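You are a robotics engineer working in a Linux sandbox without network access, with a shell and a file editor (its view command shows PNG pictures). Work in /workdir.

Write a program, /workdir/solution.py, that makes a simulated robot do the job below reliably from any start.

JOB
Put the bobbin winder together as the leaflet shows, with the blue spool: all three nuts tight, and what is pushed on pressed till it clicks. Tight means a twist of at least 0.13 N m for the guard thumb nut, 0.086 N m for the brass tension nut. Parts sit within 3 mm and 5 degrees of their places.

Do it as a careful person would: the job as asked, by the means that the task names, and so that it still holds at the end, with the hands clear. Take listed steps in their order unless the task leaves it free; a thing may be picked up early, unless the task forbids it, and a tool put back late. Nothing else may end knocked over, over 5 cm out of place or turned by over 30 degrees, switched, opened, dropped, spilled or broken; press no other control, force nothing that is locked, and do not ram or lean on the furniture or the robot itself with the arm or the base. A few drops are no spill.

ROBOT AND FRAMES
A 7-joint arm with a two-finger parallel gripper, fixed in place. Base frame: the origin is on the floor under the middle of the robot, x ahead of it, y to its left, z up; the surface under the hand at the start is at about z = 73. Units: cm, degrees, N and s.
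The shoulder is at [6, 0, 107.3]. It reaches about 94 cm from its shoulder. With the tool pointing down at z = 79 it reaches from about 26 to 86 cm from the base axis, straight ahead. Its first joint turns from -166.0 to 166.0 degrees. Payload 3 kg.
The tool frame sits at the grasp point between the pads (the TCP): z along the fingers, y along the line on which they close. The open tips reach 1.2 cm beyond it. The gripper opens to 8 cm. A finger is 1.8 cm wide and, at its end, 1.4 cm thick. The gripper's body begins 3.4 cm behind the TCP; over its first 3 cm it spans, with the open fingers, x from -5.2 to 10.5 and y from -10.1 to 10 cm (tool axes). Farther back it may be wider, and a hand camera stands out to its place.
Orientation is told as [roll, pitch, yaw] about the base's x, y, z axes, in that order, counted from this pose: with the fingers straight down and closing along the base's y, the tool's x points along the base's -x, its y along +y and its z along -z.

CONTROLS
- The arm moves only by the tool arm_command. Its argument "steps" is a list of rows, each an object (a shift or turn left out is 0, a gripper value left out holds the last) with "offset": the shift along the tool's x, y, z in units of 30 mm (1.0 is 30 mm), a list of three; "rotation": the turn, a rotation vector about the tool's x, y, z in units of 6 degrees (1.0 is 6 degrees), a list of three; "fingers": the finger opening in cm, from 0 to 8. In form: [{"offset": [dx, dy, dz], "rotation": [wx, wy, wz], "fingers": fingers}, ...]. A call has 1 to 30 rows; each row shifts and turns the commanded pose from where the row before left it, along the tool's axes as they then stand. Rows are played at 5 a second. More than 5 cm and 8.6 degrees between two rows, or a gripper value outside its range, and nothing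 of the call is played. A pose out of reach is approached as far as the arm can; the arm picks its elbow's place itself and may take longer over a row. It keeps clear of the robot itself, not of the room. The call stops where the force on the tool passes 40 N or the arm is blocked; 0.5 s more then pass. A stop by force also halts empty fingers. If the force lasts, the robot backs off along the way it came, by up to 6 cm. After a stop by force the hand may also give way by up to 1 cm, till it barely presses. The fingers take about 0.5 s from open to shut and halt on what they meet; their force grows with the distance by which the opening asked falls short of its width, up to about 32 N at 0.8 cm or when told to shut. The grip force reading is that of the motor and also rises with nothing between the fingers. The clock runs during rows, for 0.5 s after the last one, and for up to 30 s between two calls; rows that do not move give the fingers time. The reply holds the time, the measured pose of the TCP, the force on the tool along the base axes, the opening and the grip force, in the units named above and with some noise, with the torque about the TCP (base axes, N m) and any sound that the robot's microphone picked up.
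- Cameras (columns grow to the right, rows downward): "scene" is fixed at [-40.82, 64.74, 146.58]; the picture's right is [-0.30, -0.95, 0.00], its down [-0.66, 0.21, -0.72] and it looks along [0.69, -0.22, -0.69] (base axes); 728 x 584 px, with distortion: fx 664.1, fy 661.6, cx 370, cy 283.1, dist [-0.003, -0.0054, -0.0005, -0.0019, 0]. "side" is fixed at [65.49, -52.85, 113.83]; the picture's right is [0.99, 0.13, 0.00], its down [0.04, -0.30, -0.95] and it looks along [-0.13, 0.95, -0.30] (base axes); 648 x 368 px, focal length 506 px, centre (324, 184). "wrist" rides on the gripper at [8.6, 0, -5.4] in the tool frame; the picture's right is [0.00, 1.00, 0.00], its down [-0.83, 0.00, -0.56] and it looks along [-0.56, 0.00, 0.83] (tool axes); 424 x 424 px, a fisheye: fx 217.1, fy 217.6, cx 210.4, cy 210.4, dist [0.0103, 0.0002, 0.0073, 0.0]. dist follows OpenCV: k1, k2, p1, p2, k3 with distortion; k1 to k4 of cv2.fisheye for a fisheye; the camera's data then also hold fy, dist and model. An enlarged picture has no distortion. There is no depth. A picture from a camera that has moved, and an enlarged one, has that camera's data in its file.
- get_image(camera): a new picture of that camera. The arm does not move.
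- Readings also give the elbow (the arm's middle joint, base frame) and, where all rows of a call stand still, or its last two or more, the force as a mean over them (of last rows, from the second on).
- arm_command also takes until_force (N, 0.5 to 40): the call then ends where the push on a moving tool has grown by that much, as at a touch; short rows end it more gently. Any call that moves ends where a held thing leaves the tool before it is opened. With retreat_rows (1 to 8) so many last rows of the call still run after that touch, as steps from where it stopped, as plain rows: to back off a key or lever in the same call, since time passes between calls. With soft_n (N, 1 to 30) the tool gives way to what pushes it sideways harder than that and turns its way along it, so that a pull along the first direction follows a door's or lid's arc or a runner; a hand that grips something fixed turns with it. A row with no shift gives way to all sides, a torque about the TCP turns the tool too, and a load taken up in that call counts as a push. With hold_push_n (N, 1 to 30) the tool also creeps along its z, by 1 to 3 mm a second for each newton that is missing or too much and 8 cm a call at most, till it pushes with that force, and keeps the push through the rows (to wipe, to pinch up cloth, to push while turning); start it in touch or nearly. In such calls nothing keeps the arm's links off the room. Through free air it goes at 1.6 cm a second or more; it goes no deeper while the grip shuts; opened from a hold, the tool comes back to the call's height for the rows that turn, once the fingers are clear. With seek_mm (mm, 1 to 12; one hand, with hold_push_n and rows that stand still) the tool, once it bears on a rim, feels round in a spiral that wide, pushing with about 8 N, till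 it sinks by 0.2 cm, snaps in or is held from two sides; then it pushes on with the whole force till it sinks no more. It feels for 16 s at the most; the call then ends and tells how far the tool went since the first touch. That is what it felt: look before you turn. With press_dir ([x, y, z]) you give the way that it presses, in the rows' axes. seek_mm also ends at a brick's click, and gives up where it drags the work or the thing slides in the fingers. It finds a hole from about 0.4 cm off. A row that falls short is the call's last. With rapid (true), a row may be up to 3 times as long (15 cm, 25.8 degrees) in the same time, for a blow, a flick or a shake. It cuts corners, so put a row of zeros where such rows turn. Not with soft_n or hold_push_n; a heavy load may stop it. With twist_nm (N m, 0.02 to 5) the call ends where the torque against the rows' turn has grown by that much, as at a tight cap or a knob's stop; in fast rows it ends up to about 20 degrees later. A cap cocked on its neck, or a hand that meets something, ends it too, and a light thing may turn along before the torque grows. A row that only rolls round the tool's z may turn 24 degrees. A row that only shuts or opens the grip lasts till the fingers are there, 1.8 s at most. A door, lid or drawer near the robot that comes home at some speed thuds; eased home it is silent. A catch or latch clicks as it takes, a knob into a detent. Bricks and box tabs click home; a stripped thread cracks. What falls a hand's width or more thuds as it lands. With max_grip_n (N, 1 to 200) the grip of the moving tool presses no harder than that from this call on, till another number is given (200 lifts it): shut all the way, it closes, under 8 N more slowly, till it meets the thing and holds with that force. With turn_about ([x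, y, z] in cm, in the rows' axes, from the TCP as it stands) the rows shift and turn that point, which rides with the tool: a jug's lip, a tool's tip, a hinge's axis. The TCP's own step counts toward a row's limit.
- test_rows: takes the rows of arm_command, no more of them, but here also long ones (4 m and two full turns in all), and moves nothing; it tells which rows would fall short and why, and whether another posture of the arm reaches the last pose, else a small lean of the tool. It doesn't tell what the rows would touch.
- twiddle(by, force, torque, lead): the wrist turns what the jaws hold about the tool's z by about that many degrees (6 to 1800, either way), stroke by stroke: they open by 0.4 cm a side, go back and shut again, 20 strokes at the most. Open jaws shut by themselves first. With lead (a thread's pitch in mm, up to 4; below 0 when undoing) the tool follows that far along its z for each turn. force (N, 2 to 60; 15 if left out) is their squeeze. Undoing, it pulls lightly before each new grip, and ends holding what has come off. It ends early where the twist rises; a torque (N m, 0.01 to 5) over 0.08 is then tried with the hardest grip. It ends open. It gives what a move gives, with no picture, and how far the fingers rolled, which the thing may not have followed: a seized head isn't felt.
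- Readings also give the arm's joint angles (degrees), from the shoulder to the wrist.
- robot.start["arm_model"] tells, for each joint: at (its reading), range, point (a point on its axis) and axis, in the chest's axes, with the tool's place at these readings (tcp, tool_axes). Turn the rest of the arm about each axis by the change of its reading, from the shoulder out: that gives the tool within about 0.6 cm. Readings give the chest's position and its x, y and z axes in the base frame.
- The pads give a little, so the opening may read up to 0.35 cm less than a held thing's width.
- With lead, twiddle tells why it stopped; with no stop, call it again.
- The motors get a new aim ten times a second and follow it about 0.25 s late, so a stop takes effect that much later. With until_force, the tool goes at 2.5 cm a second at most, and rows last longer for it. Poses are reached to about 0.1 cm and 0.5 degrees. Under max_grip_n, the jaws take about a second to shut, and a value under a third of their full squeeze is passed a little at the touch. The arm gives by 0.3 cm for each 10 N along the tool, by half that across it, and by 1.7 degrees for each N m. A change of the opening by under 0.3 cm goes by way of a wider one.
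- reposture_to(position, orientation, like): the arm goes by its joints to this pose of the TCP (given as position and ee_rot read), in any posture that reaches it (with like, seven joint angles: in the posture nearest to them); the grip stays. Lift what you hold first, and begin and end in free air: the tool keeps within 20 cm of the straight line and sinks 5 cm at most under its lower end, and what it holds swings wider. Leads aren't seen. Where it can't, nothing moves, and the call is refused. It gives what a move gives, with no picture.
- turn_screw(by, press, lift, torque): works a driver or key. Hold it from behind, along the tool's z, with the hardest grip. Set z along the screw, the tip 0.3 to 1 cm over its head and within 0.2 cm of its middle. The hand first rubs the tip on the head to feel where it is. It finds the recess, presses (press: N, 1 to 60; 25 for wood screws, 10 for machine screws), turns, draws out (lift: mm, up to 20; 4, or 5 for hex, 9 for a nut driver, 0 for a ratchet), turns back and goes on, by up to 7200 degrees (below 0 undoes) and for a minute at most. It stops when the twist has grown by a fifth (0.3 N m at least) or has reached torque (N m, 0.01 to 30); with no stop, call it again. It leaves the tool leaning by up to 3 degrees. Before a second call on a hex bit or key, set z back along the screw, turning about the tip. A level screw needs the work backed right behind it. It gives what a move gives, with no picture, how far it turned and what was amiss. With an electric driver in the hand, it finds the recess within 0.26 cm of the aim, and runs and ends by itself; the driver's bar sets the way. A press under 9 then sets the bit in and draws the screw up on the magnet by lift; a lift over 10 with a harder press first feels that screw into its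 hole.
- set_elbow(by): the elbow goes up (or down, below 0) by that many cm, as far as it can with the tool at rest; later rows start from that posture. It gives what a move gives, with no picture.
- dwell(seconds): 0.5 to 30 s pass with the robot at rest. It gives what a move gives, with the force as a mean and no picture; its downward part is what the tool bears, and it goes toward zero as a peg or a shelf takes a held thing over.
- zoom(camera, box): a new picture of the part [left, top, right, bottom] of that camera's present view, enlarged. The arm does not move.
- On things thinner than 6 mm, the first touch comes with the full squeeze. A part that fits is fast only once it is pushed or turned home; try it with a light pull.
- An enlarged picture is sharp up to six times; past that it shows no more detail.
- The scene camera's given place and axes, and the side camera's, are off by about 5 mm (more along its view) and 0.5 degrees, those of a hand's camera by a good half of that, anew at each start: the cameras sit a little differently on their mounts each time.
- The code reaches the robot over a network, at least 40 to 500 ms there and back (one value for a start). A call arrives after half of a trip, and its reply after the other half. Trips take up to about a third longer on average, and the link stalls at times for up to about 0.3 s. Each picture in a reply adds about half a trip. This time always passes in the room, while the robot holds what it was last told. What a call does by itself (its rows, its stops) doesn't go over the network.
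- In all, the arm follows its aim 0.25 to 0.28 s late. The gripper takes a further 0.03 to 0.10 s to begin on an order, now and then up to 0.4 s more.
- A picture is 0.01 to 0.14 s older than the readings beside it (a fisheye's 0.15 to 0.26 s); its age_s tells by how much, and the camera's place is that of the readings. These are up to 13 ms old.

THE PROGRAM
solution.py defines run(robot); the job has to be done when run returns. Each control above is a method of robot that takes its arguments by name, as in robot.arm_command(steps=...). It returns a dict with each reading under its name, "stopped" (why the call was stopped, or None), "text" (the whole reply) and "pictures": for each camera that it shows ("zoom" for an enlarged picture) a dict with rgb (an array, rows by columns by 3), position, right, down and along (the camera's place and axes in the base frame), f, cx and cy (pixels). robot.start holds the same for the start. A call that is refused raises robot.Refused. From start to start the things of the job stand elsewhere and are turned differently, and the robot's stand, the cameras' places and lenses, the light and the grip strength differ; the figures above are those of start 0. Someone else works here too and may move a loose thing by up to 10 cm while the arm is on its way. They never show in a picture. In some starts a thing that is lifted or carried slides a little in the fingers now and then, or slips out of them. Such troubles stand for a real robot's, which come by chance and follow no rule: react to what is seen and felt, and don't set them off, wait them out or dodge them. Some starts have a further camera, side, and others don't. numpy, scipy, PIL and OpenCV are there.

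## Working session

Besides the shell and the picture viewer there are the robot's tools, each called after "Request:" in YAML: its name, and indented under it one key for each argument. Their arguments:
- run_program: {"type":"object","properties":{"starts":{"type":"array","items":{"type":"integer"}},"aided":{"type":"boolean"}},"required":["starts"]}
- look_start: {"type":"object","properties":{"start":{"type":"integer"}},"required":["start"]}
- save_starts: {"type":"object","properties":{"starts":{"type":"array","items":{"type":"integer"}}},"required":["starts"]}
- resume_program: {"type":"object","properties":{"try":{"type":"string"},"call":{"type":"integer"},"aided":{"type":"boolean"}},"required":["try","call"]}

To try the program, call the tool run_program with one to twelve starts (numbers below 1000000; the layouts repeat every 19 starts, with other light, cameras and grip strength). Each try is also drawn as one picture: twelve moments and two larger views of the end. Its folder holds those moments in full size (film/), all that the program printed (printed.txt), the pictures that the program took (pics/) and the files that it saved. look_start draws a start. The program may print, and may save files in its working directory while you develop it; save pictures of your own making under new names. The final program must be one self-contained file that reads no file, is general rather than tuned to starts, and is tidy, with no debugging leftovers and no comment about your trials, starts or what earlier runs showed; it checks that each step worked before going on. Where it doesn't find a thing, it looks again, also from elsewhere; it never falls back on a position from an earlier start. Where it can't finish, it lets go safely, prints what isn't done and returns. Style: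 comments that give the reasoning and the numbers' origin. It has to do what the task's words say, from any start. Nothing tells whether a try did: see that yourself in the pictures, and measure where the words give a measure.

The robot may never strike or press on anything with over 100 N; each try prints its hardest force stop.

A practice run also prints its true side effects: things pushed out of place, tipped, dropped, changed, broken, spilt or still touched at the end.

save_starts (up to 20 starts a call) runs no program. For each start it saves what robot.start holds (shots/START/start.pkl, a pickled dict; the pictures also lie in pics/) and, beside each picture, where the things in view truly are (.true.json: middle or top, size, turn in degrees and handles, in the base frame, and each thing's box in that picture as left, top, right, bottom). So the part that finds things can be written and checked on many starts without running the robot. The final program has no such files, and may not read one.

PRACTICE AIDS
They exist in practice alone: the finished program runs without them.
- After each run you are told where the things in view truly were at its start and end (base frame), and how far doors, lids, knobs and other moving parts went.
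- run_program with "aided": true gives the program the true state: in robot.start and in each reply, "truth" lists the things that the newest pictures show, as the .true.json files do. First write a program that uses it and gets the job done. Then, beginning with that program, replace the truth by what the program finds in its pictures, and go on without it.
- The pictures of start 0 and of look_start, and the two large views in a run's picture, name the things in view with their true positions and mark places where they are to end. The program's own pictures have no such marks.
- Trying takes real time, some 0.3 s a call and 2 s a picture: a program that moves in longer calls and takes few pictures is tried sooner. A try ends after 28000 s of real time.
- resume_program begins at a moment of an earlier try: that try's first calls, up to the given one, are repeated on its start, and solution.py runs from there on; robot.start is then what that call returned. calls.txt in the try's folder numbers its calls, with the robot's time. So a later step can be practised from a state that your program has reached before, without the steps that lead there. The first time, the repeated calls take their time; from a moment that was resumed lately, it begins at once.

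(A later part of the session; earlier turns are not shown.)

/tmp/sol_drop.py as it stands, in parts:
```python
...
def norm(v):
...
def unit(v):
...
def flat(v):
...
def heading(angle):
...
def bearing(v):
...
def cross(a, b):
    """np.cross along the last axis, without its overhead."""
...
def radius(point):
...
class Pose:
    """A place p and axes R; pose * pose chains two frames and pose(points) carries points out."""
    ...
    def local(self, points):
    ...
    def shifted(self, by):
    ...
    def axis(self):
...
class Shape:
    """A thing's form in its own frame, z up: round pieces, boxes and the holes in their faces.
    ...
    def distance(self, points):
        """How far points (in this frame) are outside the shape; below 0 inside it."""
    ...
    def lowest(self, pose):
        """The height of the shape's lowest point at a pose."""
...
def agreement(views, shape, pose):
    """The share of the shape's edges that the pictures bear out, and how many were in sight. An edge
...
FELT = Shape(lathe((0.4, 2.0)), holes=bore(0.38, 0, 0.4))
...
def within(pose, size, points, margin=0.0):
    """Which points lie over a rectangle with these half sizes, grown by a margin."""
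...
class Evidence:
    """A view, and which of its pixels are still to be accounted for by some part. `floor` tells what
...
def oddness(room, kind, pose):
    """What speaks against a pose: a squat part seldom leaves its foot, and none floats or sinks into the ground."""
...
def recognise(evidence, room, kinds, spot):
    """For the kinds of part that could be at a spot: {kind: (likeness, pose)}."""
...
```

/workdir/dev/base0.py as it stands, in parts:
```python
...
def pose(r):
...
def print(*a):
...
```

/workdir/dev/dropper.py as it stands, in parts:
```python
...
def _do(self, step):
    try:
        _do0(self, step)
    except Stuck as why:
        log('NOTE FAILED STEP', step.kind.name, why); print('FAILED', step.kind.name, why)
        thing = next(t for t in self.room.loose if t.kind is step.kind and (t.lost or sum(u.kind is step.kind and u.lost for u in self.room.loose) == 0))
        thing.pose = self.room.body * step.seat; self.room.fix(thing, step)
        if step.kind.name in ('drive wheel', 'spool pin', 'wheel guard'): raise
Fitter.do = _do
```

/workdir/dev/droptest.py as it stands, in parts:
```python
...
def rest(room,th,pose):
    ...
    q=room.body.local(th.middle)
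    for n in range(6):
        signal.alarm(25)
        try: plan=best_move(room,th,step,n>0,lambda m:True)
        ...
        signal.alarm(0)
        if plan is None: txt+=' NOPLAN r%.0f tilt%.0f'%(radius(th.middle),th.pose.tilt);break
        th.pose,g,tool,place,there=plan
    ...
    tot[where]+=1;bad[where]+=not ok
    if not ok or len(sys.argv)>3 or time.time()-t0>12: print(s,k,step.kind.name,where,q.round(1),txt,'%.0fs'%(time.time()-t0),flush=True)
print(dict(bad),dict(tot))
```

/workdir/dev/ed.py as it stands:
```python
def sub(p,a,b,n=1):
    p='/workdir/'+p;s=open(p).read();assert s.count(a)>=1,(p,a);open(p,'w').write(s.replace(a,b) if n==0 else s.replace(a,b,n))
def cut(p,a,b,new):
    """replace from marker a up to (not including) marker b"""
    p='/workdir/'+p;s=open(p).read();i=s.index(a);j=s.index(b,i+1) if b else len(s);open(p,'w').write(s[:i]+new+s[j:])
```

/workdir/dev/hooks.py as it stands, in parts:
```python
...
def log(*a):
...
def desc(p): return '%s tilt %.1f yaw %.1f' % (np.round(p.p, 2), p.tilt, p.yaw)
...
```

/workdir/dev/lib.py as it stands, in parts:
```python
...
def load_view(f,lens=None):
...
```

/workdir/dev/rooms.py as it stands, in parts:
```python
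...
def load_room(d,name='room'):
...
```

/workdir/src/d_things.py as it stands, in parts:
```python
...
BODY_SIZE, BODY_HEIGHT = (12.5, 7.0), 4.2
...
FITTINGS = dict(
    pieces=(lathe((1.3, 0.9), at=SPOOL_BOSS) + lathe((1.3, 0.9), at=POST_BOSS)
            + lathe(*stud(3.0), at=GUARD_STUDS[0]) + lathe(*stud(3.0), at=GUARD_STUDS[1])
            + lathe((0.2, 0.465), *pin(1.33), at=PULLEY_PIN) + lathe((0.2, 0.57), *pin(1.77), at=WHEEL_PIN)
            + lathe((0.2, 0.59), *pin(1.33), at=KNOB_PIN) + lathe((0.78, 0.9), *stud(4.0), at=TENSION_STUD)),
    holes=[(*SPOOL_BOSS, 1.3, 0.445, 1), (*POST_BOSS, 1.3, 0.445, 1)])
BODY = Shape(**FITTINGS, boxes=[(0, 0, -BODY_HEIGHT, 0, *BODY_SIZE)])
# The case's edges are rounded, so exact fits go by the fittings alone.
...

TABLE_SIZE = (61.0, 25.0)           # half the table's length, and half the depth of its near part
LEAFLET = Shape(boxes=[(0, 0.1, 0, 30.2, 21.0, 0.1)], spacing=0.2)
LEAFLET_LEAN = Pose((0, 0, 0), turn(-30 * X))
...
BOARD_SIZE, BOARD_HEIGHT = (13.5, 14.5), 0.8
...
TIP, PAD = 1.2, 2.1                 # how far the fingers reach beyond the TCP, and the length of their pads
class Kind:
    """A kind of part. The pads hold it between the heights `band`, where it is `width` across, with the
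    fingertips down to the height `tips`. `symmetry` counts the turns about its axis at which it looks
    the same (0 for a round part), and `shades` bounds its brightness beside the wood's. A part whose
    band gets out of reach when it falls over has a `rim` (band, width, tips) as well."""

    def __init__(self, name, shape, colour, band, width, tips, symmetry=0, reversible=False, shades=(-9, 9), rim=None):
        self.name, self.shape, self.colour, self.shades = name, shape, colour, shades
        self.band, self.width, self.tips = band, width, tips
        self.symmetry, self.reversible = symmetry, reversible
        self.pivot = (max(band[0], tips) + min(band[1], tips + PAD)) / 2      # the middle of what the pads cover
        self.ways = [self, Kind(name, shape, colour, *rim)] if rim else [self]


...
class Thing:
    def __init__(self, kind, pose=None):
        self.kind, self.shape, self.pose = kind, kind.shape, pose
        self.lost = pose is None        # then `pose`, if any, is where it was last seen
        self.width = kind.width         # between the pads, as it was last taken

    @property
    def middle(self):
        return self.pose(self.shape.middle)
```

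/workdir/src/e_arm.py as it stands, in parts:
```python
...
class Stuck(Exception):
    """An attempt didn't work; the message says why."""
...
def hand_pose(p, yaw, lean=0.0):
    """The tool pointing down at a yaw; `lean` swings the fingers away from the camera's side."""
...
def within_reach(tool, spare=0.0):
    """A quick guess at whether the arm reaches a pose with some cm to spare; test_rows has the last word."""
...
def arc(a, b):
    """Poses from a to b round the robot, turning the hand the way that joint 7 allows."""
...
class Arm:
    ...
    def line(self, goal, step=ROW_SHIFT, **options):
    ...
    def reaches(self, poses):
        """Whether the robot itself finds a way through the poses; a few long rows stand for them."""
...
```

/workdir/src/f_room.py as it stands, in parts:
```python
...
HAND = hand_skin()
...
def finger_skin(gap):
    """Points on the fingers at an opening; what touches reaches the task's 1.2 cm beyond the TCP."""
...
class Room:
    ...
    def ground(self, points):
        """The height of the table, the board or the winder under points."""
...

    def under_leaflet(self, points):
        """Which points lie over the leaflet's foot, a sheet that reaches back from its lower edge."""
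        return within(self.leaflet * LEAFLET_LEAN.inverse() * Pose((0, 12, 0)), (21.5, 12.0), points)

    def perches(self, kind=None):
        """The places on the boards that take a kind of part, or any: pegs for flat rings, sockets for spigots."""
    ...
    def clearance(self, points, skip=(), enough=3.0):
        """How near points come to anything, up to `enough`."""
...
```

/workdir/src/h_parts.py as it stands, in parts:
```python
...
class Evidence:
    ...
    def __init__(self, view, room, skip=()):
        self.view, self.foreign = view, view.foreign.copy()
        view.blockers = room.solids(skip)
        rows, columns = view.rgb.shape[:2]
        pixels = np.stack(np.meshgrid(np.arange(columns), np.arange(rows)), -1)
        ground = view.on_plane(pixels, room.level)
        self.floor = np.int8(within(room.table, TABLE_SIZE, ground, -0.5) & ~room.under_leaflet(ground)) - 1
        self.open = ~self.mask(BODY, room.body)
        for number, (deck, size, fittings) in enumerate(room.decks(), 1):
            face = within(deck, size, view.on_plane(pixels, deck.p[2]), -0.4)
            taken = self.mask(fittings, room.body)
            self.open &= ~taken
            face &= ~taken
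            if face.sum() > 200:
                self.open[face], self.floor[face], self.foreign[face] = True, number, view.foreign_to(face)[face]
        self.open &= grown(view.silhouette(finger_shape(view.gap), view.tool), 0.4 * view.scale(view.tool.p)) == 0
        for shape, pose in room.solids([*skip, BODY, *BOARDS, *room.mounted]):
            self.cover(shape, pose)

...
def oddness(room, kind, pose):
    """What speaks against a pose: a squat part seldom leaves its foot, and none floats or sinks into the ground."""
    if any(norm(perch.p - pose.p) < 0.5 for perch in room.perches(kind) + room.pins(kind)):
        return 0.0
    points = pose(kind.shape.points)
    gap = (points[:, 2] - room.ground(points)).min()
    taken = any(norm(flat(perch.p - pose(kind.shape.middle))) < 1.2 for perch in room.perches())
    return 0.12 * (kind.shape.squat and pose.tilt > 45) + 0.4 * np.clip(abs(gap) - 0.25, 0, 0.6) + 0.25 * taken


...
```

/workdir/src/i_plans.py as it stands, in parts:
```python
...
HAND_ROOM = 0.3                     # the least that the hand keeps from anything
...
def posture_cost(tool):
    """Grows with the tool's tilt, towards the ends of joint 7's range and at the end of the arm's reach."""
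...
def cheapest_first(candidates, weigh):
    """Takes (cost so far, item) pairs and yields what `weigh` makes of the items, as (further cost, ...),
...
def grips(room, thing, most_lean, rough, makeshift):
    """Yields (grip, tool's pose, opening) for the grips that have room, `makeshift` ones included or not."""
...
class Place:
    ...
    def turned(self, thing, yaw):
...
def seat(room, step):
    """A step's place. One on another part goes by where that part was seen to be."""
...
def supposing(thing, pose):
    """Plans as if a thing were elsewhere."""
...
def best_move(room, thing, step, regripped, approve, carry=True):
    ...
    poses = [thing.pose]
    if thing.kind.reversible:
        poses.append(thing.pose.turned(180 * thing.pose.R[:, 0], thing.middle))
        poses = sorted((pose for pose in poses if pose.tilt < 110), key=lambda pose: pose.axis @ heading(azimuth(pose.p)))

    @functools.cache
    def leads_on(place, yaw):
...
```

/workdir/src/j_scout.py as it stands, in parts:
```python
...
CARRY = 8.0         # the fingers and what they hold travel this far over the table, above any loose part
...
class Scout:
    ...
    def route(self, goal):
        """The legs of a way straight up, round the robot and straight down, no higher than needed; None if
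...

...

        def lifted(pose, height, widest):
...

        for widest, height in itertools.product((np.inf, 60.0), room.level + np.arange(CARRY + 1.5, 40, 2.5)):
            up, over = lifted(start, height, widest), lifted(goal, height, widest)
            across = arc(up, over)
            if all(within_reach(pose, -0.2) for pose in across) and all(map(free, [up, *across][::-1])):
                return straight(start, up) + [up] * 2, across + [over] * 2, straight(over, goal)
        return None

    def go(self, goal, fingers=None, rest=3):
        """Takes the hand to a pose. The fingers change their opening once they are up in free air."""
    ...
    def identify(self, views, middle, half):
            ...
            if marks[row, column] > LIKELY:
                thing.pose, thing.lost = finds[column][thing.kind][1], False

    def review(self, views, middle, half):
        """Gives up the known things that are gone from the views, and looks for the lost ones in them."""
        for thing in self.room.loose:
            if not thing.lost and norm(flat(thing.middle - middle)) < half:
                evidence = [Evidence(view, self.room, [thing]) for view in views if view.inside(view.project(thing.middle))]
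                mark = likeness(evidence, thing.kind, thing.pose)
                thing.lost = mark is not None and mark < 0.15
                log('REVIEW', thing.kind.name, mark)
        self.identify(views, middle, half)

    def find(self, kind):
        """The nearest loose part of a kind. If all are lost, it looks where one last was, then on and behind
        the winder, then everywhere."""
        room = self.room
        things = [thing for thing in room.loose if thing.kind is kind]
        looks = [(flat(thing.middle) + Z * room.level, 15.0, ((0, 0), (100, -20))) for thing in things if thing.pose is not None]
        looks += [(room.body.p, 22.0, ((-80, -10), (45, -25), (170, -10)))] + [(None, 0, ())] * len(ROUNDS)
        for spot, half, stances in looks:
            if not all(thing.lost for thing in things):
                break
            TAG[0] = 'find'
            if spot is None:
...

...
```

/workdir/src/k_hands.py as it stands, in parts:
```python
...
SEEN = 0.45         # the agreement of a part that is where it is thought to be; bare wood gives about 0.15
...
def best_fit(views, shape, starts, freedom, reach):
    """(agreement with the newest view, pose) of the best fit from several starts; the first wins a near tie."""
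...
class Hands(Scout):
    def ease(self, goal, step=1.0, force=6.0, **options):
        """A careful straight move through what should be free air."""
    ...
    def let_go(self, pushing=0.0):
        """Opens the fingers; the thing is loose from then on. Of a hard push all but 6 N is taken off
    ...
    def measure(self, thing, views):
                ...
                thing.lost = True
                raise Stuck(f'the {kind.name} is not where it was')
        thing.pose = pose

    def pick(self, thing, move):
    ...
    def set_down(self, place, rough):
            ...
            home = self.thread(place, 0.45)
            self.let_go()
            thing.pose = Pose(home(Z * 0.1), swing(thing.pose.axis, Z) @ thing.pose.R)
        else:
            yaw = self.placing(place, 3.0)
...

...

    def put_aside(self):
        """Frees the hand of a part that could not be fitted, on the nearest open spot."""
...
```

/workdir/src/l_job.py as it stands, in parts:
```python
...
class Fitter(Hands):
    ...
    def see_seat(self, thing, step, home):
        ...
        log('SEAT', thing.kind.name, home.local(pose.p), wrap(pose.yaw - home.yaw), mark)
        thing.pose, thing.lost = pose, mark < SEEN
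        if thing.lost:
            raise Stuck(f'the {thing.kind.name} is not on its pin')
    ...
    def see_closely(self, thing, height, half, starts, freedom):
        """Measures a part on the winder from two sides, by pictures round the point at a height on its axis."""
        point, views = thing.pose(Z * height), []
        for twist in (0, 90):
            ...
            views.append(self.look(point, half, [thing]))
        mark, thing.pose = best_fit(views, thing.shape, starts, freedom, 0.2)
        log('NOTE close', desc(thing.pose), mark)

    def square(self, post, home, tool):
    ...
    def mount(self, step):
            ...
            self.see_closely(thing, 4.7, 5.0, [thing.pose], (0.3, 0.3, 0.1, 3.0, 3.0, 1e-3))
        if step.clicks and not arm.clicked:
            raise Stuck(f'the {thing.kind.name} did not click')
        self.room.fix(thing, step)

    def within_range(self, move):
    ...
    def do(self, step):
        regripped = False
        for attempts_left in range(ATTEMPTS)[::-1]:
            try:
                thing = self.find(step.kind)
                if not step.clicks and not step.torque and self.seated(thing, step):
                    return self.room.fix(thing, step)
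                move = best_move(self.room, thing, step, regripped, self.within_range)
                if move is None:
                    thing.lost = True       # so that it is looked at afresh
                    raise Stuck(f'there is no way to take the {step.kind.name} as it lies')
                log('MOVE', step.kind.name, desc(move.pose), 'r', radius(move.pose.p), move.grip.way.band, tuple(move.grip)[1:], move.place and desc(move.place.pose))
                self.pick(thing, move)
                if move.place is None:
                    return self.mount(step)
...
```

View /tmp/a.png

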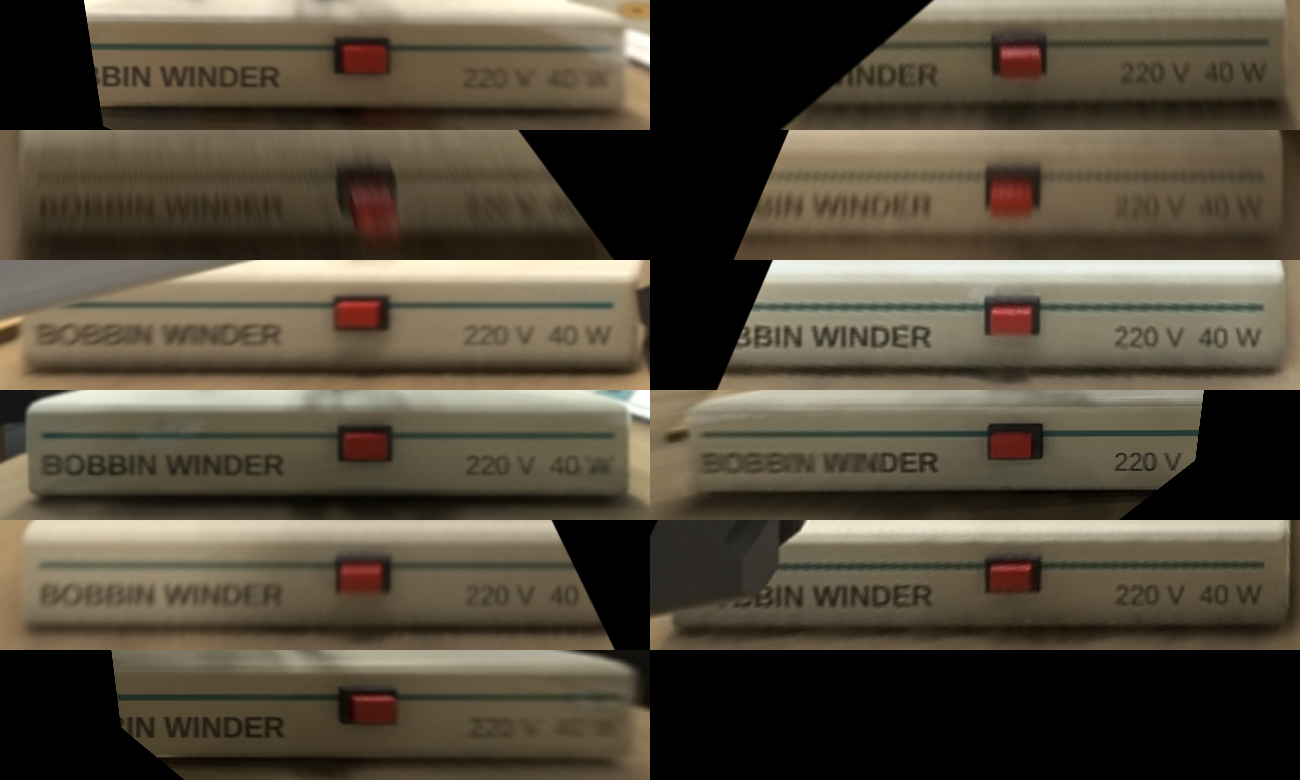

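```bash
cd /workdir; cp -r src dev/old/src_020; python3 - <<'E'
exec(open('dev/ed.py').read())
# switch
sub('src/d_things.py',"BODY = Shape(**FITTINGS, boxes=[(0, 0, -BODY_HEIGHT, 0, *BODY_SIZE)])",
"SWITCH = (1.5, -7.25, -2.5, -1.0, 1.1, 0.25)        # on the front wall; the hand has to keep off it\nBODY = Shape(**FITTINGS, boxes=[(0, 0, -BODY_HEIGHT, 0, *BODY_SIZE), SWITCH])")
# deeper search
sub('src/d_things.py',"TABLE_SIZE = (61.0, 25.0)           # half the table's length, and half the depth of its near part",
"TABLE_SIZE = (61.0, 25.0)           # half the table's length, and half the depth of its near part\nTABLE_BACK = 14.0                   # how much farther back, beside the leaflet, a part could still be reached")
sub('src/h_parts.py',"np.int8(within(room.table, TABLE_SIZE, ground, -0.5) & ~room.under_leaflet(ground)) - 1","np.int8(room.on_table(ground, 0.5) & ~room.under_leaflet(ground)) - 1")
sub('src/f_room.py',"    def under_leaflet(self, points):",'''    def on_table(self, points, margin):
        middle = self.table * Pose(Y * TABLE_BACK / 2)
        return within(middle, np.add(TABLE_SIZE, (0, TABLE_BACK / 2)), points, -margin)

    def under_leaflet(self, points):''')
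# ends of reversible parts
sub('src/d_things.py','''        self.width = kind.width         # between the pads, as it was last taken
''','''        self.width = kind.width         # between the pads, as it was last taken
        self.either_way = kind.reversible       # till it turns out which of its ends is the foot
''')
sub('src/d_things.py','''        return self.pose(self.shape.middle)
''','''        return self.pose(self.shape.middle)

    def flipped(self):
        return self.pose.turned(180 * self.pose.R[:, 0], self.middle)

    def seen(self, pose):
        """Takes a pose from the pictures. Where they don't tell the ends apart, the last pose does."""
        last, self.pose, self.lost = self.pose, pose, False
        if self.kind.reversible and not self.either_way and pose.axis @ last.axis < 0:
            self.pose = self.flipped()
''')
sub('src/d_things.py',"""the same (0 for a round part), and `shades` bounds its brightness beside the wood's. A part whose
    band gets out of reach when it falls over has a `rim` (band, width, tips) as well.\"\"\"""",
"""the same (0 for a round part), a `reversible` one looks alike at both ends, and `shades` bounds its
    brightness beside the wood's. A part whose band gets out of reach when it falls over has a `rim`
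    (band, width, tips) as well.\"\"\"""")
sub('src/i_plans.py','''    if thing.kind.reversible:
        poses.append(thing.pose.turned(180 * thing.pose.R[:, 0], thing.middle))
''','''    if thing.either_way:
        poses.append(thing.flipped())
''')
sub('src/j_scout.py',"thing.pose, thing.lost = finds[column][thing.kind][1], False","thing.seen(finds[column][thing.kind][1])")
sub('src/k_hands.py','''                raise Stuck(f'the {kind.name} is not where it was')
        thing.pose = pose
''','''                raise Stuck(f'the {kind.name} is not where it was')
        thing.seen(pose)
''')
sub('src/l_job.py','''        if step.clicks and not arm.clicked:
            raise''','''        if step.clicks and not arm.clicked:
            if thing.kind.reversible:   # it slid home without a snap, which it only has at its foot
                thing.pose, thing.either_way = thing.flipped(), False
            raise''')
sub('src/l_job.py','''            self.let_go()
            thing.lost = True
        elif thing:''','''            self.let_go()
            thing.lost, thing.either_way = True, thing.kind.reversible
        elif thing:''')
# oddness
sub('src/h_parts.py','''    taken = any(norm(flat(perch.p - pose(kind.shape.middle))) < 1.2 for perch in room.perches())
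''','''    cores = np.array([flat(perch.p) + Z * (room.level + BOARD_HEIGHT + 0.3) for perch in room.perches()])
    taken = kind.shape.distance(pose.local(cores)).min() < 0.2
''')
sub('src/h_parts.py','a squat part seldom leaves its foot, and none floats or sinks into the ground."""','a squat part seldom leaves its foot, and none floats, sinks into the\n    ground or stands where a peg or socket does."""')
# find
sub('src/j_scout.py','''        """The nearest loose part of a kind. If all are lost, it looks where one last was, then on and behind
        the winder, then everywhere."""''','''        """The nearest loose part of a kind. For a lost one it looks where it last was, then on and behind
        the winder, then, if there is no other, everywhere."""''')
sub('src/j_scout.py','''((0, 0), (100, -20))) for thing in things if thing.pose is not None]''','''((0, 0), (100, -20)))
                 for thing in things if thing.lost and thing.pose is not None]''')
sub('src/j_scout.py','''            if not all(thing.lost for thing in things):
                break
''','''            if not (all if spot is None else any)(thing.lost for thing in things):
                break
''')
# on pin
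sub('src/l_job.py','''        thing.pose, thing.lost = pose, mark < SEEN
''','''        thing.pose, thing.lost = pose, mark < SEEN or home.local(pose.p)[2] < -0.25     # that is the part under it
''')
sub('src/l_job.py','''        """Measures a part on the winder from two sides, by pictures round the point at a height on its axis."""''',
'''        """Measures a part on the winder from two sides, by pictures round the point at a height on its
        axis. Returns their agreement."""''')
sub('src/l_job.py','''        mark, thing.pose = best_fit(views, thing.shape, starts, freedom, 0.2)
        log('NOTE close', desc(thing.pose), mark)
''','''        thing.pose = best_fit(views, thing.shape, starts, freedom, 0.2)[1]
        log('NOTE close', thing.kind.name, desc(thing.pose), [round(agreement([v], thing.shape, thing.pose)[0], 2) for v in views])
        return min(agreement([view], thing.shape, thing.pose)[0] for view in views)

    def seek_on_pin(self, thing, step):
        """A part that is lost near its pin may have fallen onto it, where the search takes it for a fitting."""
        last, home, length = thing.pose, self.room.body * step.seat, step.depth + step.short
        starts = [home.shifted(Z * height) for height in np.arange(0, length, 0.3)]
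        starts += [starts[-1].turned(15 * heading(a)) for a in range(0, 360, 60)]       # cocked on the pin's tip
        thing.pose = home
        with contextlib.suppress(NoRoom):
            mark = self.see_closely(thing, thing.shape.middle[2] + length / 2, thing.shape.size + length / 2 + 0.5,
                                    starts, (0.1, 0.1, 1.0, 3.0, 3.0, 20.0))
            thing.lost = mark < SEEN or thing.pose.p[2] < home.p[2] - 0.25
        if thing.lost:
            thing.pose = last
''')
sub('src/l_job.py','''                thing = self.find(step.kind)
''','''                for thing in self.room.loose:
                    if (thing.kind is step.kind and thing.lost and thing.pose is not None
                            and norm(flat(thing.middle - self.room.body(step.seat.p))) < 8.0):
                        self.seek_on_pin(thing, step)
                thing = self.find(step.kind)
''')
sub('src/l_job.py','''                if move is None:
                    thing.lost = True       # so that it is looked at afresh
                    raise Stuck(f'there is no way to take the {step.kind.name} as it lies')
''','''                if move is None:
                    if baffled:
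                        self.nudge(thing)
                    baffled, thing.lost = True, True        # so that it is looked at afresh
                    raise Stuck(f'there is no way to take the {step.kind.name} as it lies')
''')
sub('src/l_job.py',"        regripped = False\n","        regripped = baffled = False\n")
# nudge
open('src/i_plans.py','a').write('''def nudges(room, thing):
    """Yields the tool's poses at the start and the end of pushes with shut fingers that slide a part to
    where it can be taken."""
    shape, fingers = thing.shape, finger_skin(0.0)
    points, floor = thing.pose(shape.corners) + 0.25 * Z, shape.lowest(thing.pose)
    touching = min(room.clearance(points, [thing]), 0.0) - 0.05

    def behind(way, yaw, lean, aside):
        tool = hand_pose(thing.middle + aside * cross(Z, way), yaw, lean)
        tool = tool.shifted(Z * (floor + 0.15 - tool(fingers)[:, 2].min()) - flat(TIP * tool.axis))
        while shape.distance(thing.pose.local(tool(fingers))).min() < 0.4:
            tool = tool.shifted(-0.2 * way)
        return tool

    def weigh(shift):
        way, shares = unit(shift), np.linspace(0, 1, int(norm(shift)) + 2)
        if any(room.clearance(points + s * shift, [thing], 0.1) < touching for s in shares):
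            return None
        tools = [behind(way, bearing(way) + yaw, lean, aside)
                 for yaw in range(0, 360, 90) for lean in (0, -25, 25, -35, 45) for aside in (0, -0.6, 0.6)]
        for tool in sorted(tools, key=posture_cost):
            path = [tool.shifted(s * shift) for s in shares]
            if all(within_reach(pose, -0.2) and room.clearance(pose(fingers), [thing], 0.1) >= 0.1
                   and room.clearance(pose(HAND), [thing], HAND_ROOM) >= HAND_ROOM for pose in path):
                end = thing.middle + shift
                with supposing(thing, thing.pose.shifted(shift + Z * (room.ground(end) - room.ground(thing.middle)))):
                    return next(grips(room, thing, 53, True, False), None) and (posture_cost(tool), path[0], path[-1])
        return None

    shifts = [length * heading(room.body.yaw + a) for length in (4, 7, 11) for a in range(0, 360, 15)]
    costs = [(norm(shift) / 4 + max(0.0, radius(end) - 65) / 3 + 3 * (room.ground(end) < floor - 1.0), shift)
             for shift in shifts for end in [thing.middle + shift] if room.on_table(end, 6.0)]
    return (found[1:] for found in cheapest_first(costs, weigh))


''')
sub('src/k_hands.py','''    def put_aside(self):''','''    def nudge(self, thing):
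        """Slides a part that no grip reaches out of its corner."""
        for start, end in nudges(self.room, thing):
            legs = self.route(start.shifted(Z * 8))
            if legs and self.arm.reaches([*sum(legs, []), start, end]):
                log('NOTE nudge', thing.kind.name, desc(thing.pose), 'from', desc(start), 'by', end.p - start.p)
                self.go(start.shifted(Z * 8), 0.0)
                self.ease(start, 0.7, 4.0)
                self.arm.line(end, 0.4, until_force=5.0)
                self.arm.line(self.arm.aim.shifted(unit(start.p - end.p) * 0.3))
                thing.pose, thing.lost = thing.pose.shifted(end.p - start.p), True
                return self.ease(self.arm.aim.shifted(Z * 5.0), 1.5)

    def put_aside(self):''')
# carry inward
sub('src/j_scout.py','''        for widest, height in itertools.product((np.inf, 60.0), room.level + np.arange(CARRY + 1.5, 40, 2.5)):
            up, over = lifted(start, height, widest), lifted(goal, height, widest)
            across = arc(up, over)
''','''        for widest, height in itertools.product((np.inf, 60.0), room.level + np.arange(CARRY + 1.5, 40, 2.5)):
            up, over = lifted(start, height, widest), lifted(goal, height, widest)
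            # A load is drawn in first, so that it stays over ground where the hand can work.
            inner = lifted(up, height, max(68.0, radius(over.p)) if self.held else np.inf)
            across = arc(up, inner)[:-1] + arc(inner, over)
''')
sub('dev/droptest.py',"        if plan is None: txt+=","""        if plan is None and 'nudge' not in txt:
            t1=time.time();nu=next(nudges(room,th),None);txt+=' (nudge %s %.0fs)'%(nu and (room.body.R.T@(nu[1].p-nu[0].p)).round(1),time.time()-t1)
            if nu: th.pose=rest(room,th,th.pose.shifted(nu[1].p-nu[0].p));continue
        if plan is None: txt+=""")
sub('dev/droptest.py',"if not ok or len(sys.argv)>3","if not ok or 'nudge' in txt or len(sys.argv)>3")
sub('dev/droptest.py',"signal.alarm(25)","signal.alarm(60)")
sub('dev/droptest.py',"for n in range(6):","for n in range(7):")
E
grep -n "def arc" -A22 src/e_arm.py | tail -8; dev/build.sh dev/hooks.py; export OMP_NUM_THREADS=1; (timeout 560 python3 -u dev/droptest.py 3 120 > /tmp/d1.txt 2>&1 &); timeout 560 python3 -u dev/droptest.py 2 120 > /tmp/d2.txt 2>&1; cat /tmp/d1.txt /tmp/d2.txt
```

```text
85-    return [at(s) for s in np.arange(1, count + 1) / count]
86-
87-
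88-def rows_along(start, poses):
89-    return [{'offset': (before.local(after.p) / 3).round(6).tolist(),
90-             'rotation': (turn_vector(before.R.T @ after.R) / 6).round(6).tolist()}
91-            for before, after in zip([start, *poses], poses)]
92-
2497 solution.py
14 12 spool pin table [-13.    4.4  -3.5]  (nudge None 1s) NOPLAN r66 tilt95 3s
{'table': 1, 'body': 0} {'table': 94, 'body': 26}
15 7 bobbin table [ 9.8 12.1 -3. ]  (nudge None 6s) NOPLAN r78 tilt90 8s
11 6 speed knob table [ 7.7 -8.1 -2.9]  (nudge None 3s) NOPLAN r79 tilt93 5s
11 9 tension disc table [ 9.6 13.9 -4. ]  (nudge [-1.   3.9 -0. ] 4s) [t0 L0] 8s
9 12 spool pin table [-5.2 11.  -3.5]  (nudge [-3.9  1.   0. ] 7s) [t95 RL0 ->t95] [t95 L62 ->t0] [t0 L0] 16s
8 15 spool cap table [ -1.4 -11.7  -3.4]  [t180 RL-25 ->t126] [t122 RL-15 ->t122] [t122 RL15 ->t58] [t0 L0] 15s
16 15 spool cap table [-14.5   4.9  -3.4]  [t180 RL-45 ->t126] (nudge [ 3.5  2.  -0. ] 7s) NOPLAN r70 tilt122 71s
10 12 spool pin body [ 1.8 -3.3  0.7]  (nudge None 3s) NOPLAN r50 tilt95 9s
{'table': 3, 'body': 1} {'table': 86, 'body': 34}
```

```bash
cd /workdir; python3 - <<'E'
exec(open('dev/ed.py').read())
sub('src/j_scout.py',"arc(up, inner)[:-1] + arc(inner, over)","arc(up, inner) + arc(inner, over)")
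sub('dev/dropper.py',"        if step.kind.name in ('drive wheel', 'spool pin', 'wheel guard'): raise","        if step.kind.name in ('drive wheel', 'spool pin', 'wheel guard', 'motor pulley', 'felt pad', 'blue spool'): raise")
E
dev/build.sh dev/hooks.py dev/dropper.py; export OMP_NUM_THREADS=1; python3 - <<'E'
exec(open('dev/rooms.py').read())
room=load_room('020_start14','room13')
vs=[load_view('runs/020_start14/v/%04d.pkl'%n) for n in (852,844,846)]
th=next(t for t in room.loose if t.kind.name=='felt pad');th.lost=True
ev=[Evidence(v,room) for v in vs]
r=recognise(ev,room,[th.kind],vs[0].d['point']);m,p=r[th.kind];print(m,p(FELT.middle),p.tilt,oddness(room,th.kind,p))
E
(python3 dev/replay.py 019_start5 > /tmp/r1.txt 2>&1 &) ; python3 dev/replay.py 020_start1 ; cat /tmp/r1.txt
```

```text
2529 solution.py
0.6284064865112304 [31.28  49.546 75.01 ] 31.15955578157347 0.0
020_start1 96s 
020_start10 86s 
020_start11 67s 
020_start13 69s 
020_start14 76s 
019_start5 82s 
```

Request:
run_program:
  starts: [23,34,35,36,37,6,11,13]

```text
start 23: the program ran to its end; ended at 2124 s after 1070 calls; force stops 0; side effects: none; picture: runs/023_start23/film.png
truly, at the start (base frame, cm): bobbin winder body middle [48.7, 40.1, 77.1], turned -54.0 degrees; drive wheel middle [92.1, 23.7, 75.7], turned 24.0 degrees; wheel guard middle [73.3, 37.5, 74.7], turned -25.0 degrees; tension disc middle [30.1, 54.9, 74.8], turned -36.0 degrees; tension disc middle [25.2, 58.4, 74.8], turned -36.0 degrees; tension spring middle [49.9, 63.8, 73.7], turned 52.0 degrees; felt pad middle [27.6, 68.4, 74.8], turned -36.0 degrees; tall blue spool middle [11.9, 65.1, 76.4], turned -103.0 degrees; motor pulley middle [68.3, 19.3, 74.4], turned 26.0 degrees; guard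 thumb nut middle [77.8, 19.8, 74.4], turned -72.0 degrees; guard thumb nut middle [63.3, 57.7, 73.6], turned -127.0 degrees; empty bobbin middle [85.2, 31.9, 74.0], turned 131.0 degrees; speed knob middle [79.1, 12.9, 74.7], turned 59.0 degrees; thread guide post middle [76.0, 15.9, 74.4], turned -87.0 degrees; brass tension nut middle [40.9, 55.4, 73.6], turned 18.0 degrees; spool pin middle [34.9, 63.1, 78.6], turned -36.0 degrees
truly, at the end (base frame, cm): bobbin winder body middle [48.8, 39.9, 77.1], turned -54.0 degrees; drive wheel middle [54.7, 36.7, 79.3], turned 74.0 degrees; wheel guard middle [54.1, 37.5, 78.1], turned -54.0 degrees; tension disc middle [41.9, 42.3, 78.2], turned -46.0 degrees; tension disc middle [41.8, 42.3, 78.6], turned 163.0 degrees; tension spring middle [41.8, 42.4, 79.5], turned 41.0 degrees; felt pad middle [46.2, 48.7, 79.7], turned 178.0 degrees; tall blue spool middle [46.2, 48.7, 82.5], turned -142.0 degrees; motor pulley middle [52.6, 39.6, 78.0], turned 93.0 degrees; guard thumb nut middle [57.1, 33.3, 79.7], turned -74.0 degrees; guard thumb nut middle [51.2, 41.6, 79.7], turned -150.0 degrees; empty bobbin middle [54.7, 36.7, 80.6], turned -98.0 degrees; speed knob middle [49.7, 31.4, 78.3], turned 80.0 degrees; thread guide post middle [45.4, 36.9, 79.7], turned 126.0 degrees; brass tension nut middle [41.8, 42.3, 80.8], turned -15.0 degrees; spool pin middle [46.3, 48.6, 81.9], turned -42.0 degrees
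The bobbin winder is put together.

start 34: the program ran to its end; ended at 3109 s after 1364 calls; force stops 0; side effects: none; picture: runs/023_start34/film.png
truly, at the start (base frame, cm): bobbin winder body middle [44.5, 57.0, 77.1], turned -52.0 degrees; drive wheel middle [73.6, 10.7, 74.9], turned 131.0 degrees; wheel guard middle [73.6, 36.1, 74.7], turned 31.0 degrees; tension disc middle [16.3, 57.5, 74.8], turned -49.0 degrees; tension disc middle [12.4, 62.0, 74.8], turned -49.0 degrees; tension spring middle [31.0, 51.4, 73.7], turned -138.0 degrees; felt pad middle [17.0, 71.2, 74.8], turned -49.0 degrees; tall blue spool middle [0.4, 70.7, 76.4], turned 103.0 degrees; motor pulley middle [37.3, 31.9, 73.6], turned 8.0 degrees; guard thumb nut middle [59.7, 24.2, 74.4], turned -150.0 degrees; guard thumb nut middle [38.6, 43.7, 73.6], turned 142.0 degrees; empty bobbin middle [64.7, 44.2, 74.0], turned -86.0 degrees; speed knob middle [66.7, 12.8, 74.4], turned -78.0 degrees; thread guide post middle [80.3, 28.3, 75.4], turned -134.0 degrees; brass tension nut middle [26.7, 82.7, 74.4], turned -171.0 degrees; spool pin middle [22.9, 64.4, 78.6], turned -49.0 degrees
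truly, at the end (base frame, cm): bobbin winder body middle [45.3, 57.6, 77.1], turned -57.0 degrees; drive wheel middle [51.1, 54.2, 79.3], turned 164.0 degrees; wheel guard middle [50.5, 55.0, 78.1], turned -57.0 degrees; tension disc middle [38.5, 60.4, 78.2], turned -49.0 degrees; tension disc middle [38.5, 60.3, 78.6], turned -77.0 degrees; tension spring middle [38.5, 60.4, 79.5], turned -77.0 degrees; felt pad middle [17.0, 71.3, 74.8], turned -49.0 degrees; tall blue spool middle [0.3, 70.7, 76.4], turned 103.0 degrees; motor pulley middle [49.1, 57.1, 78.0], turned 42.0 degrees; guard thumb nut middle [53.3, 50.7, 79.7], turned -165.0 degrees; guard thumb nut middle [47.8, 59.2, 79.7], turned 131.0 degrees; empty bobbin middle [51.1, 54.2, 80.6], turned -55.0 degrees; speed knob middle [45.8, 49.0, 78.3], turned -90.0 degrees; thread guide post middle [41.8, 54.7, 79.7], turned 123.0 degrees; brass tension nut middle [38.5, 60.3, 80.8], turned -12.0 degrees; spool pin middle [37.2, 69.0, 76.6], turned 46.0 degrees
FAILED spool pin there is no way to take the spool pin as it lies
Stopped because there is no way to take the spool pin as it lies. Not fitted: spool pin, felt pad, blue spool, spool cap.

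start 35: the program ran to its end; ended at 7113 s after 3895 calls; force stops 1, the hardest at 40 N; side effects: none; picture: runs/023_start35/film.png
truly, at the start (base frame, cm): bobbin winder body middle [32.4, 46.9, 77.1], turned -54.0 degrees; drive wheel middle [61.3, 15.2, 75.7], turned -165.0 degrees; wheel guard middle [56.4, 30.7, 74.7], turned 26.0 degrees; tension disc middle [5.4, 52.2, 74.8], turned -46.0 degrees; tension disc middle [1.2, 56.5, 74.8], turned -46.0 degrees; tension spring middle [10.6, 54.2, 74.5], turned 149.0 degrees; felt pad middle [5.2, 66.0, 74.8], turned -46.0 degrees; tall blue spool middle [12.7, 47.0, 75.6], turned 102.0 degrees; motor pulley middle [20.2, 36.1, 73.6], turned 142.0 degrees; guard thumb nut middle [77.3, 23.2, 73.6], turned 143.0 degrees; guard thumb nut middle [47.2, 3.5, 73.6], turned -106.0 degrees; empty bobbin middle [27.9, 31.9, 73.5], turned 28.0 degrees; speed knob middle [41.4, 20.7, 74.7], turned -49.0 degrees; thread guide post middle [47.2, 17.7, 74.4], turned 111.0 degrees; brass tension nut middle [16.2, 43.0, 73.6], turned 42.0 degrees; spool pin middle [11.5, 59.6, 78.6], turned -46.0 degrees
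truly, at the end (base frame, cm): bobbin winder body middle [33.6, 46.6, 77.1], turned -53.0 degrees; drive wheel middle [39.6, 43.6, 79.3], turned 68.0 degrees; wheel guard middle [39.1, 44.4, 78.1], turned -53.0 degrees; tension disc middle [26.6, 48.8, 78.2], turned -54.0 degrees; tension disc middle [26.6, 48.9, 78.6], turned -136.0 degrees; tension spring middle [26.6, 48.9, 79.5], turned -117.0 degrees; felt pad middle [30.9, 55.2, 79.7], turned -25.0 degrees; tall blue spool middle [31.0, 55.3, 82.5], turned 67.0 degrees; motor pulley middle [37.5, 46.5, 78.0], turned -165.0 degrees; guard thumb nut middle [42.1, 40.3, 79.7], turned -121.0 degrees; guard thumb nut middle [35.9, 48.5, 79.7], turned -74.0 degrees; empty bobbin middle [39.6, 43.6, 80.6], turned 15.0 degrees; speed knob middle [34.8, 38.1, 78.3], turned -31.0 degrees; thread guide post middle [30.3, 43.5, 79.8], turned -25.0 degrees; brass tension nut middle [26.6, 48.9, 80.8], turned -23.0 degrees; spool pin middle [30.9, 55.3, 81.9], turned -63.0 degrees
FAILED thumb nut the thumb nut is not where it was
FAILED thumb nut the thumb nut is not where it was
FAILED guide post there is no way to take the guide post as it lies
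FAILED brass nut the brass nut is nowhere to be seen
The bobbin winder is put together.

start 36: the program ran to its end; ended at 1956 s after 1100 calls; force stops 0; side effects: none; picture: runs/023_start36/film.png
truly, at the start (base frame, cm): bobbin winder body middle [52.4, 56.2, 77.1], turned -37.0 degrees; drive wheel middle [45.3, 40.3, 74.9], turned 173.0 degrees; wheel guard middle [83.0, 20.1, 74.7], turned -148.0 degrees; tension disc middle [25.0, 56.8, 74.8], turned -45.0 degrees; tension disc middle [20.7, 61.0, 74.8], turned -45.0 degrees; tension spring middle [23.3, 76.4, 74.5], turned -164.0 degrees; felt pad middle [24.6, 70.6, 74.8], turned -45.0 degrees; tall blue spool middle [14.8, 73.5, 76.4], turned 156.0 degrees; motor pulley middle [70.1, 33.2, 74.4], turned -34.0 degrees; guard thumb nut middle [79.1, 7.2, 73.6], turned -97.0 degrees; guard thumb nut middle [82.1, 32.7, 74.4], turned -76.0 degrees; empty bobbin middle [64.7, 8.5, 73.5], turned 48.0 degrees; speed knob middle [47.6, 29.8, 73.9], turned 23.0 degrees; thread guide post middle [75.9, 23.1, 74.4], turned 110.0 degrees; brass tension nut middle [35.2, 51.5, 73.6], turned 5.0 degrees; spool pin middle [31.0, 64.2, 78.6], turned -45.0 degrees
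truly, at the end (base frame, cm): bobbin winder body middle [52.4, 56.2, 77.1], turned -37.0 degrees; drive wheel middle [59.1, 54.9, 79.3], turned -180.0 degrees; wheel guard middle [58.2, 55.5, 78.1], turned -37.0 degrees; tension disc middle [45.1, 56.5, 78.2], turned -62.0 degrees; tension disc middle [45.2, 56.5, 78.6], turned -85.0 degrees; tension spring middle [45.2, 56.5, 79.5], turned 95.0 degrees; felt pad middle [47.5, 63.8, 79.7], turned -62.0 degrees; tall blue spool middle [47.5, 63.8, 82.5], turned 118.0 degrees; motor pulley middle [56.2, 57.1, 78.0], turned 74.0 degrees; guard thumb nut middle [62.3, 52.4, 79.7], turned -96.0 degrees; guard thumb nut middle [54.2, 58.6, 79.7], turned -71.0 degrees; empty bobbin middle [59.1, 54.9, 80.6], turned 100.0 degrees; speed knob middle [55.8, 48.3, 78.3], turned 46.0 degrees; thread guide post middle [50.1, 52.3, 79.7], turned 144.0 degrees; brass tension nut middle [45.1, 56.5, 80.8], turned -150.0 degrees; spool pin middle [47.5, 63.8, 81.9], turned -72.0 degrees
The bobbin winder is put together.

start 37: the program ran to its end; ended at 1549 s after 975 calls; force stops 0; side effects: none; picture: runs/023_start37/film.png
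truly, at the start (base frame, cm): bobbin winder body middle [46.2, 44.7, 77.1], turned -44.0 degrees; drive wheel middle [65.7, 8.8, 75.7], turned 55.0 degrees; wheel guard middle [76.4, 22.0, 74.7], turned -143.0 degrees; tension disc middle [19.9, 47.0, 74.8], turned -44.0 degrees; tension disc middle [15.5, 51.1, 74.8], turned -44.0 degrees; tension spring middle [44.0, 26.5, 73.7], turned 149.0 degrees; felt pad middle [19.3, 60.7, 74.8], turned -44.0 degrees; tall blue spool middle [2.5, 59.8, 76.4], turned -132.0 degrees; motor pulley middle [72.1, 12.8, 74.4], turned -67.0 degrees; guard thumb nut middle [50.1, 56.4, 73.6], turned 92.0 degrees; guard thumb nut middle [71.7, 1.6, 73.8], turned -101.0 degrees; empty bobbin middle [41.3, 22.1, 73.5], turned -42.0 degrees; speed knob middle [79.0, 33.9, 73.9], turned -94.0 degrees; thread guide post middle [60.8, 12.3, 74.4], turned 169.0 degrees; brass tension nut middle [26.8, 74.7, 74.4], turned 135.0 degrees; spool pin middle [25.7, 54.5, 78.6], turned -44.0 degrees
truly, at the end (base frame, cm): bobbin winder body middle [45.8, 44.8, 77.1], turned -44.0 degrees; drive wheel middle [52.2, 42.7, 79.3], turned 81.0 degrees; wheel guard middle [51.5, 43.4, 78.1], turned -44.0 degrees; tension disc middle [38.6, 46.0, 78.2], turned -46.0 degrees; tension disc middle [38.5, 46.0, 78.6], turned -74.0 degrees; tension spring middle [38.5, 46.0, 79.5], turned 174.0 degrees; felt pad middle [41.8, 52.9, 79.7], turned -59.0 degrees; tall blue spool middle [41.9, 52.8, 82.5], turned -161.0 degrees; motor pulley middle [49.7, 45.2, 78.0], turned 9.0 degrees; guard thumb nut middle [47.9, 46.9, 79.7], turned 105.0 degrees; guard thumb nut middle [55.2, 39.8, 79.7], turned -13.0 degrees; empty bobbin middle [52.2, 42.7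, 80.6], turned -45.0 degrees; speed knob middle [48.2, 36.5, 78.3], turned -80.0 degrees; thread guide post middle [43.0, 41.2, 79.7], turned 136.0 degrees; brass tension nut middle [38.6, 46.0, 80.8], turned 170.0 degrees; spool pin middle [41.8, 52.9, 81.9], turned -59.0 degrees
The bobbin winder is put together.

start 6: the program ran to its end; ended at 2023 s after 1023 calls; force stops 0; side effects: none; picture: runs/023_start6/film.png
truly, at the start (base frame, cm): bobbin winder body middle [52.5, 44.1, 77.1], turned -48.0 degrees; drive wheel middle [47.7, 28.2, 74.9], turned -170.0 degrees; wheel guard middle [83.7, 30.0, 74.5], turned 73.0 degrees; tension disc middle [28.5, 46.2, 74.8], turned -45.0 degrees; tension disc middle [24.3, 50.4, 74.8], turned -45.0 degrees; tension spring middle [35.4, 62.2, 74.5], turned 49.0 degrees; felt pad middle [28.1, 60.0, 74.8], turned -45.0 degrees; tall blue spool middle [33.1, 48.6, 76.4], turned 55.0 degrees; motor pulley middle [58.8, 25.1, 73.6], turned 75.0 degrees; guard thumb nut middle [59.1, 13.1, 74.4], turned 178.0 degrees; guard thumb nut middle [67.3, 44.6, 73.6], turned 24.0 degrees; empty bobbin middle [60.5, 17.9, 74.3], turned -125.0 degrees; speed knob middle [87.3, 9.5, 74.7], turned -141.0 degrees; thread guide post middle [75.2, 9.2, 74.4], turned -176.0 degrees; brass tension nut middle [18.3, 47.3, 73.6], turned -157.0 degrees; spool pin middle [34.5, 53.6, 78.6], turned -45.0 degrees
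truly, at the end (base frame, cm): bobbin winder body middle [52.5, 44.0, 77.1], turned -48.0 degrees; drive wheel middle [58.7, 41.4, 79.3], turned -157.0 degrees; wheel guard middle [58.1, 42.3, 78.1], turned -48.0 degrees; tension disc middle [45.4, 45.7, 78.2], turned -161.0 degrees; tension disc middle [45.4, 45.7, 78.6], turned -71.0 degrees; tension spring middle [45.3, 45.7, 79.5], turned 32.0 degrees; felt pad middle [28.1, 59.9, 74.8], turned -45.0 degrees; tall blue spool middle [33.1, 48.6, 76.4], turned 55.0 degrees; motor pulley middle [56.4, 44.1, 78.0], turned -163.0 degrees; guard thumb nut middle [61.5, 38.4, 79.7], turned 169.0 degrees; guard thumb nut middle [54.7, 46.0, 79.7], turned -19.0 degrees; empty bobbin middle [58.7, 41.4, 80.6], turned -99.0 degrees; speed knob middle [54.3, 35.6, 78.3], turned -100.0 degrees; thread guide post middle [49.4, 40.6, 79.7], turned 131.0 degrees; brass tension nut middle [45.3, 45.7, 80.8], turned -124.0 degrees; spool pin middle [56.6, 61.5, 73.7], turned 39.0 degrees
FAILED spool pin there is no way to take the spool pin as it lies
Stopped because there is no way to take the spool pin as it lies. Not fitted: spool pin, felt pad, blue spool, spool cap.

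start 11: the program ran to its end; ended at 2839 s after 1257 calls; force stops 0; side effects: none; picture: runs/023_start11/film.png
truly, at the start (base frame, cm): bobbin winder body middle [60.1, 44.0, 77.1], turned 121.0 degrees; drive wheel middle [59.7, 18.1, 74.9], turned 13.0 degrees; wheel guard middle [89.2, 26.0, 74.7], turned 81.0 degrees; tension disc middle [35.6, 46.2, 74.8], turned -45.0 degrees; tension disc middle [31.3, 50.4, 74.8], turned -45.0 degrees; tension spring middle [24.5, 48.9, 73.7], turned -46.0 degrees; felt pad middle [35.2, 60.0, 74.8], turned -45.0 degrees; tall blue spool middle [41.0, 36.0, 75.6], turned 23.0 degrees; motor pulley middle [44.7, 31.7, 73.6], turned 93.0 degrees; guard thumb nut middle [74.7, 34.6, 73.6], turned 108.0 degrees; guard thumb nut middle [53.0, 24.8, 73.6], turned 53.0 degrees; empty bobbin middle [93.8, -0.6, 73.5], turned 91.0 degrees; speed knob middle [74.2, 15.4, 74.7], turned 103.0 degrees; thread guide post middle [90.5, 13.2, 74.4], turned 30.0 degrees; brass tension nut middle [23.0, 63.9, 74.4], turned 120.0 degrees; spool pin middle [41.6, 53.6, 78.6], turned -45.0 degrees
truly, at the end (base frame, cm): bobbin winder body middle [60.7, 44.3, 77.1], turned 122.0 degrees; drive wheel middle [55.0, 47.8, 79.3], turned 42.0 degrees; wheel guard middle [55.5, 47.0, 78.1], turned 122.0 degrees; tension disc middle [67.5, 41.4, 78.2], turned -92.0 degrees; tension disc middle [67.5, 41.3, 78.6], turned -103.0 degrees; tension spring middle [67.5, 41.5, 79.5], turned -35.0 degrees; felt pad middle [35.2, 60.0, 74.8], turned -45.0 degrees; tall blue spool middle [41.0, 36.0, 75.6], turned 23.0 degrees; motor pulley middle [56.8, 44.8, 78.0], turned -105.0 degrees; guard thumb nut middle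 [58.2, 42.7, 79.7], turned 35.0 degrees; guard thumb nut middle [52.8, 51.3, 79.7], turned 50.0 degrees; empty bobbin middle [55.0, 47.8, 80.6], turned 42.0 degrees; speed knob middle [60.3, 52.8, 78.3], turned 135.0 degrees; thread guide post middle [64.3, 47.1, 79.7], turned 123.0 degrees; brass tension nut middle [67.5, 41.4, 80.8], turned 56.0 degrees; spool pin middle [56.3, 35.3, 76.2], turned 132.0 degrees
FAILED spool pin the spool pin is not where it was
Stopped because the spool pin is not where it was. Not fitted: spool pin, felt pad, blue spool, spool cap.

start 13: the program ran to its end; ended at 2361 s after 1284 calls; force stops 2, the hardest at 40 N; side effects: none; picture: runs/023_start13/film.png
truly, at the start (base frame, cm): bobbin winder body middle [39.2, 50.1, 77.1], turned -34.0 degrees; drive wheel middle [64.4, 15.4, 75.7], turned -72.0 degrees; wheel guard middle [52.3, 29.7, 74.7], turned -146.0 degrees; tension disc middle [14.4, 53.2, 74.8], turned -45.0 degrees; tension disc middle [10.1, 57.5, 74.8], turned -45.0 degrees; tension spring middle [35.0, 76.3, 73.7], turned 85.0 degrees; felt pad middle [14.0, 67.0, 74.8], turned -45.0 degrees; tall blue spool middle [1.6, 70.3, 76.4], turned 15.0 degrees; motor pulley middle [58.8, 23.3, 74.4], turned -121.0 degrees; guard thumb nut middle [78.5, 33.7, 73.6], turned 27.0 degrees; guard thumb nut middle [22.3, 46.2, 73.6], turned -88.0 degrees; empty bobbin middle [29.8, 34.1, 73.5], turned -61.0 degrees; speed knob middle [57.1, 9.8, 74.7], turned 121.0 degrees; thread guide post middle [54.0, 15.5, 74.4], turned -109.0 degrees; brass tension nut middle [-2.4, 74.6, 73.6], turned 2.0 degrees; spool pin middle [20.4, 60.7, 78.6], turned -45.0 degrees
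truly, at the end (base frame, cm): bobbin winder body middle [39.3, 49.9, 77.1], turned -34.0 degrees; drive wheel middle [46.0, 49.0, 79.3], turned -31.0 degrees; wheel guard middle [45.2, 49.4, 78.1], turned -34.0 degrees; tension disc middle [32.0, 49.8, 78.2], turned 122.0 degrees; tension disc middle [32.0, 49.8, 78.6], turned 63.0 degrees; tension spring middle [31.9, 49.8, 79.5], turned 81.0 degrees; felt pad middle [33.9, 57.2, 79.7], turned -49.0 degrees; tall blue spool middle [33.9, 57.2, 82.5], turned -4.0 degrees; motor pulley middle [43.0, 51.0, 78.0], turned -71.0 degrees; guard thumb nut middle [49.4, 46.7, 79.7], turned 24.0 degrees; guard thumb nut middle [41.0, 52.4, 79.7], turned -117.0 degrees; empty bobbin middle [46.0, 49.0, 80.6], turned -64.0 degrees; speed knob middle [43.1, 42.2, 78.3], turned 167.0 degrees; thread guide post middle [37.2, 45.9, 79.7], turned 143.0 degrees; brass tension nut middle [32.0, 49.8, 80.8], turned -63.0 degrees; spool pin middle [33.9, 57.2, 81.9], turned -49.0 degrees
The bobbin winder is put together.
```

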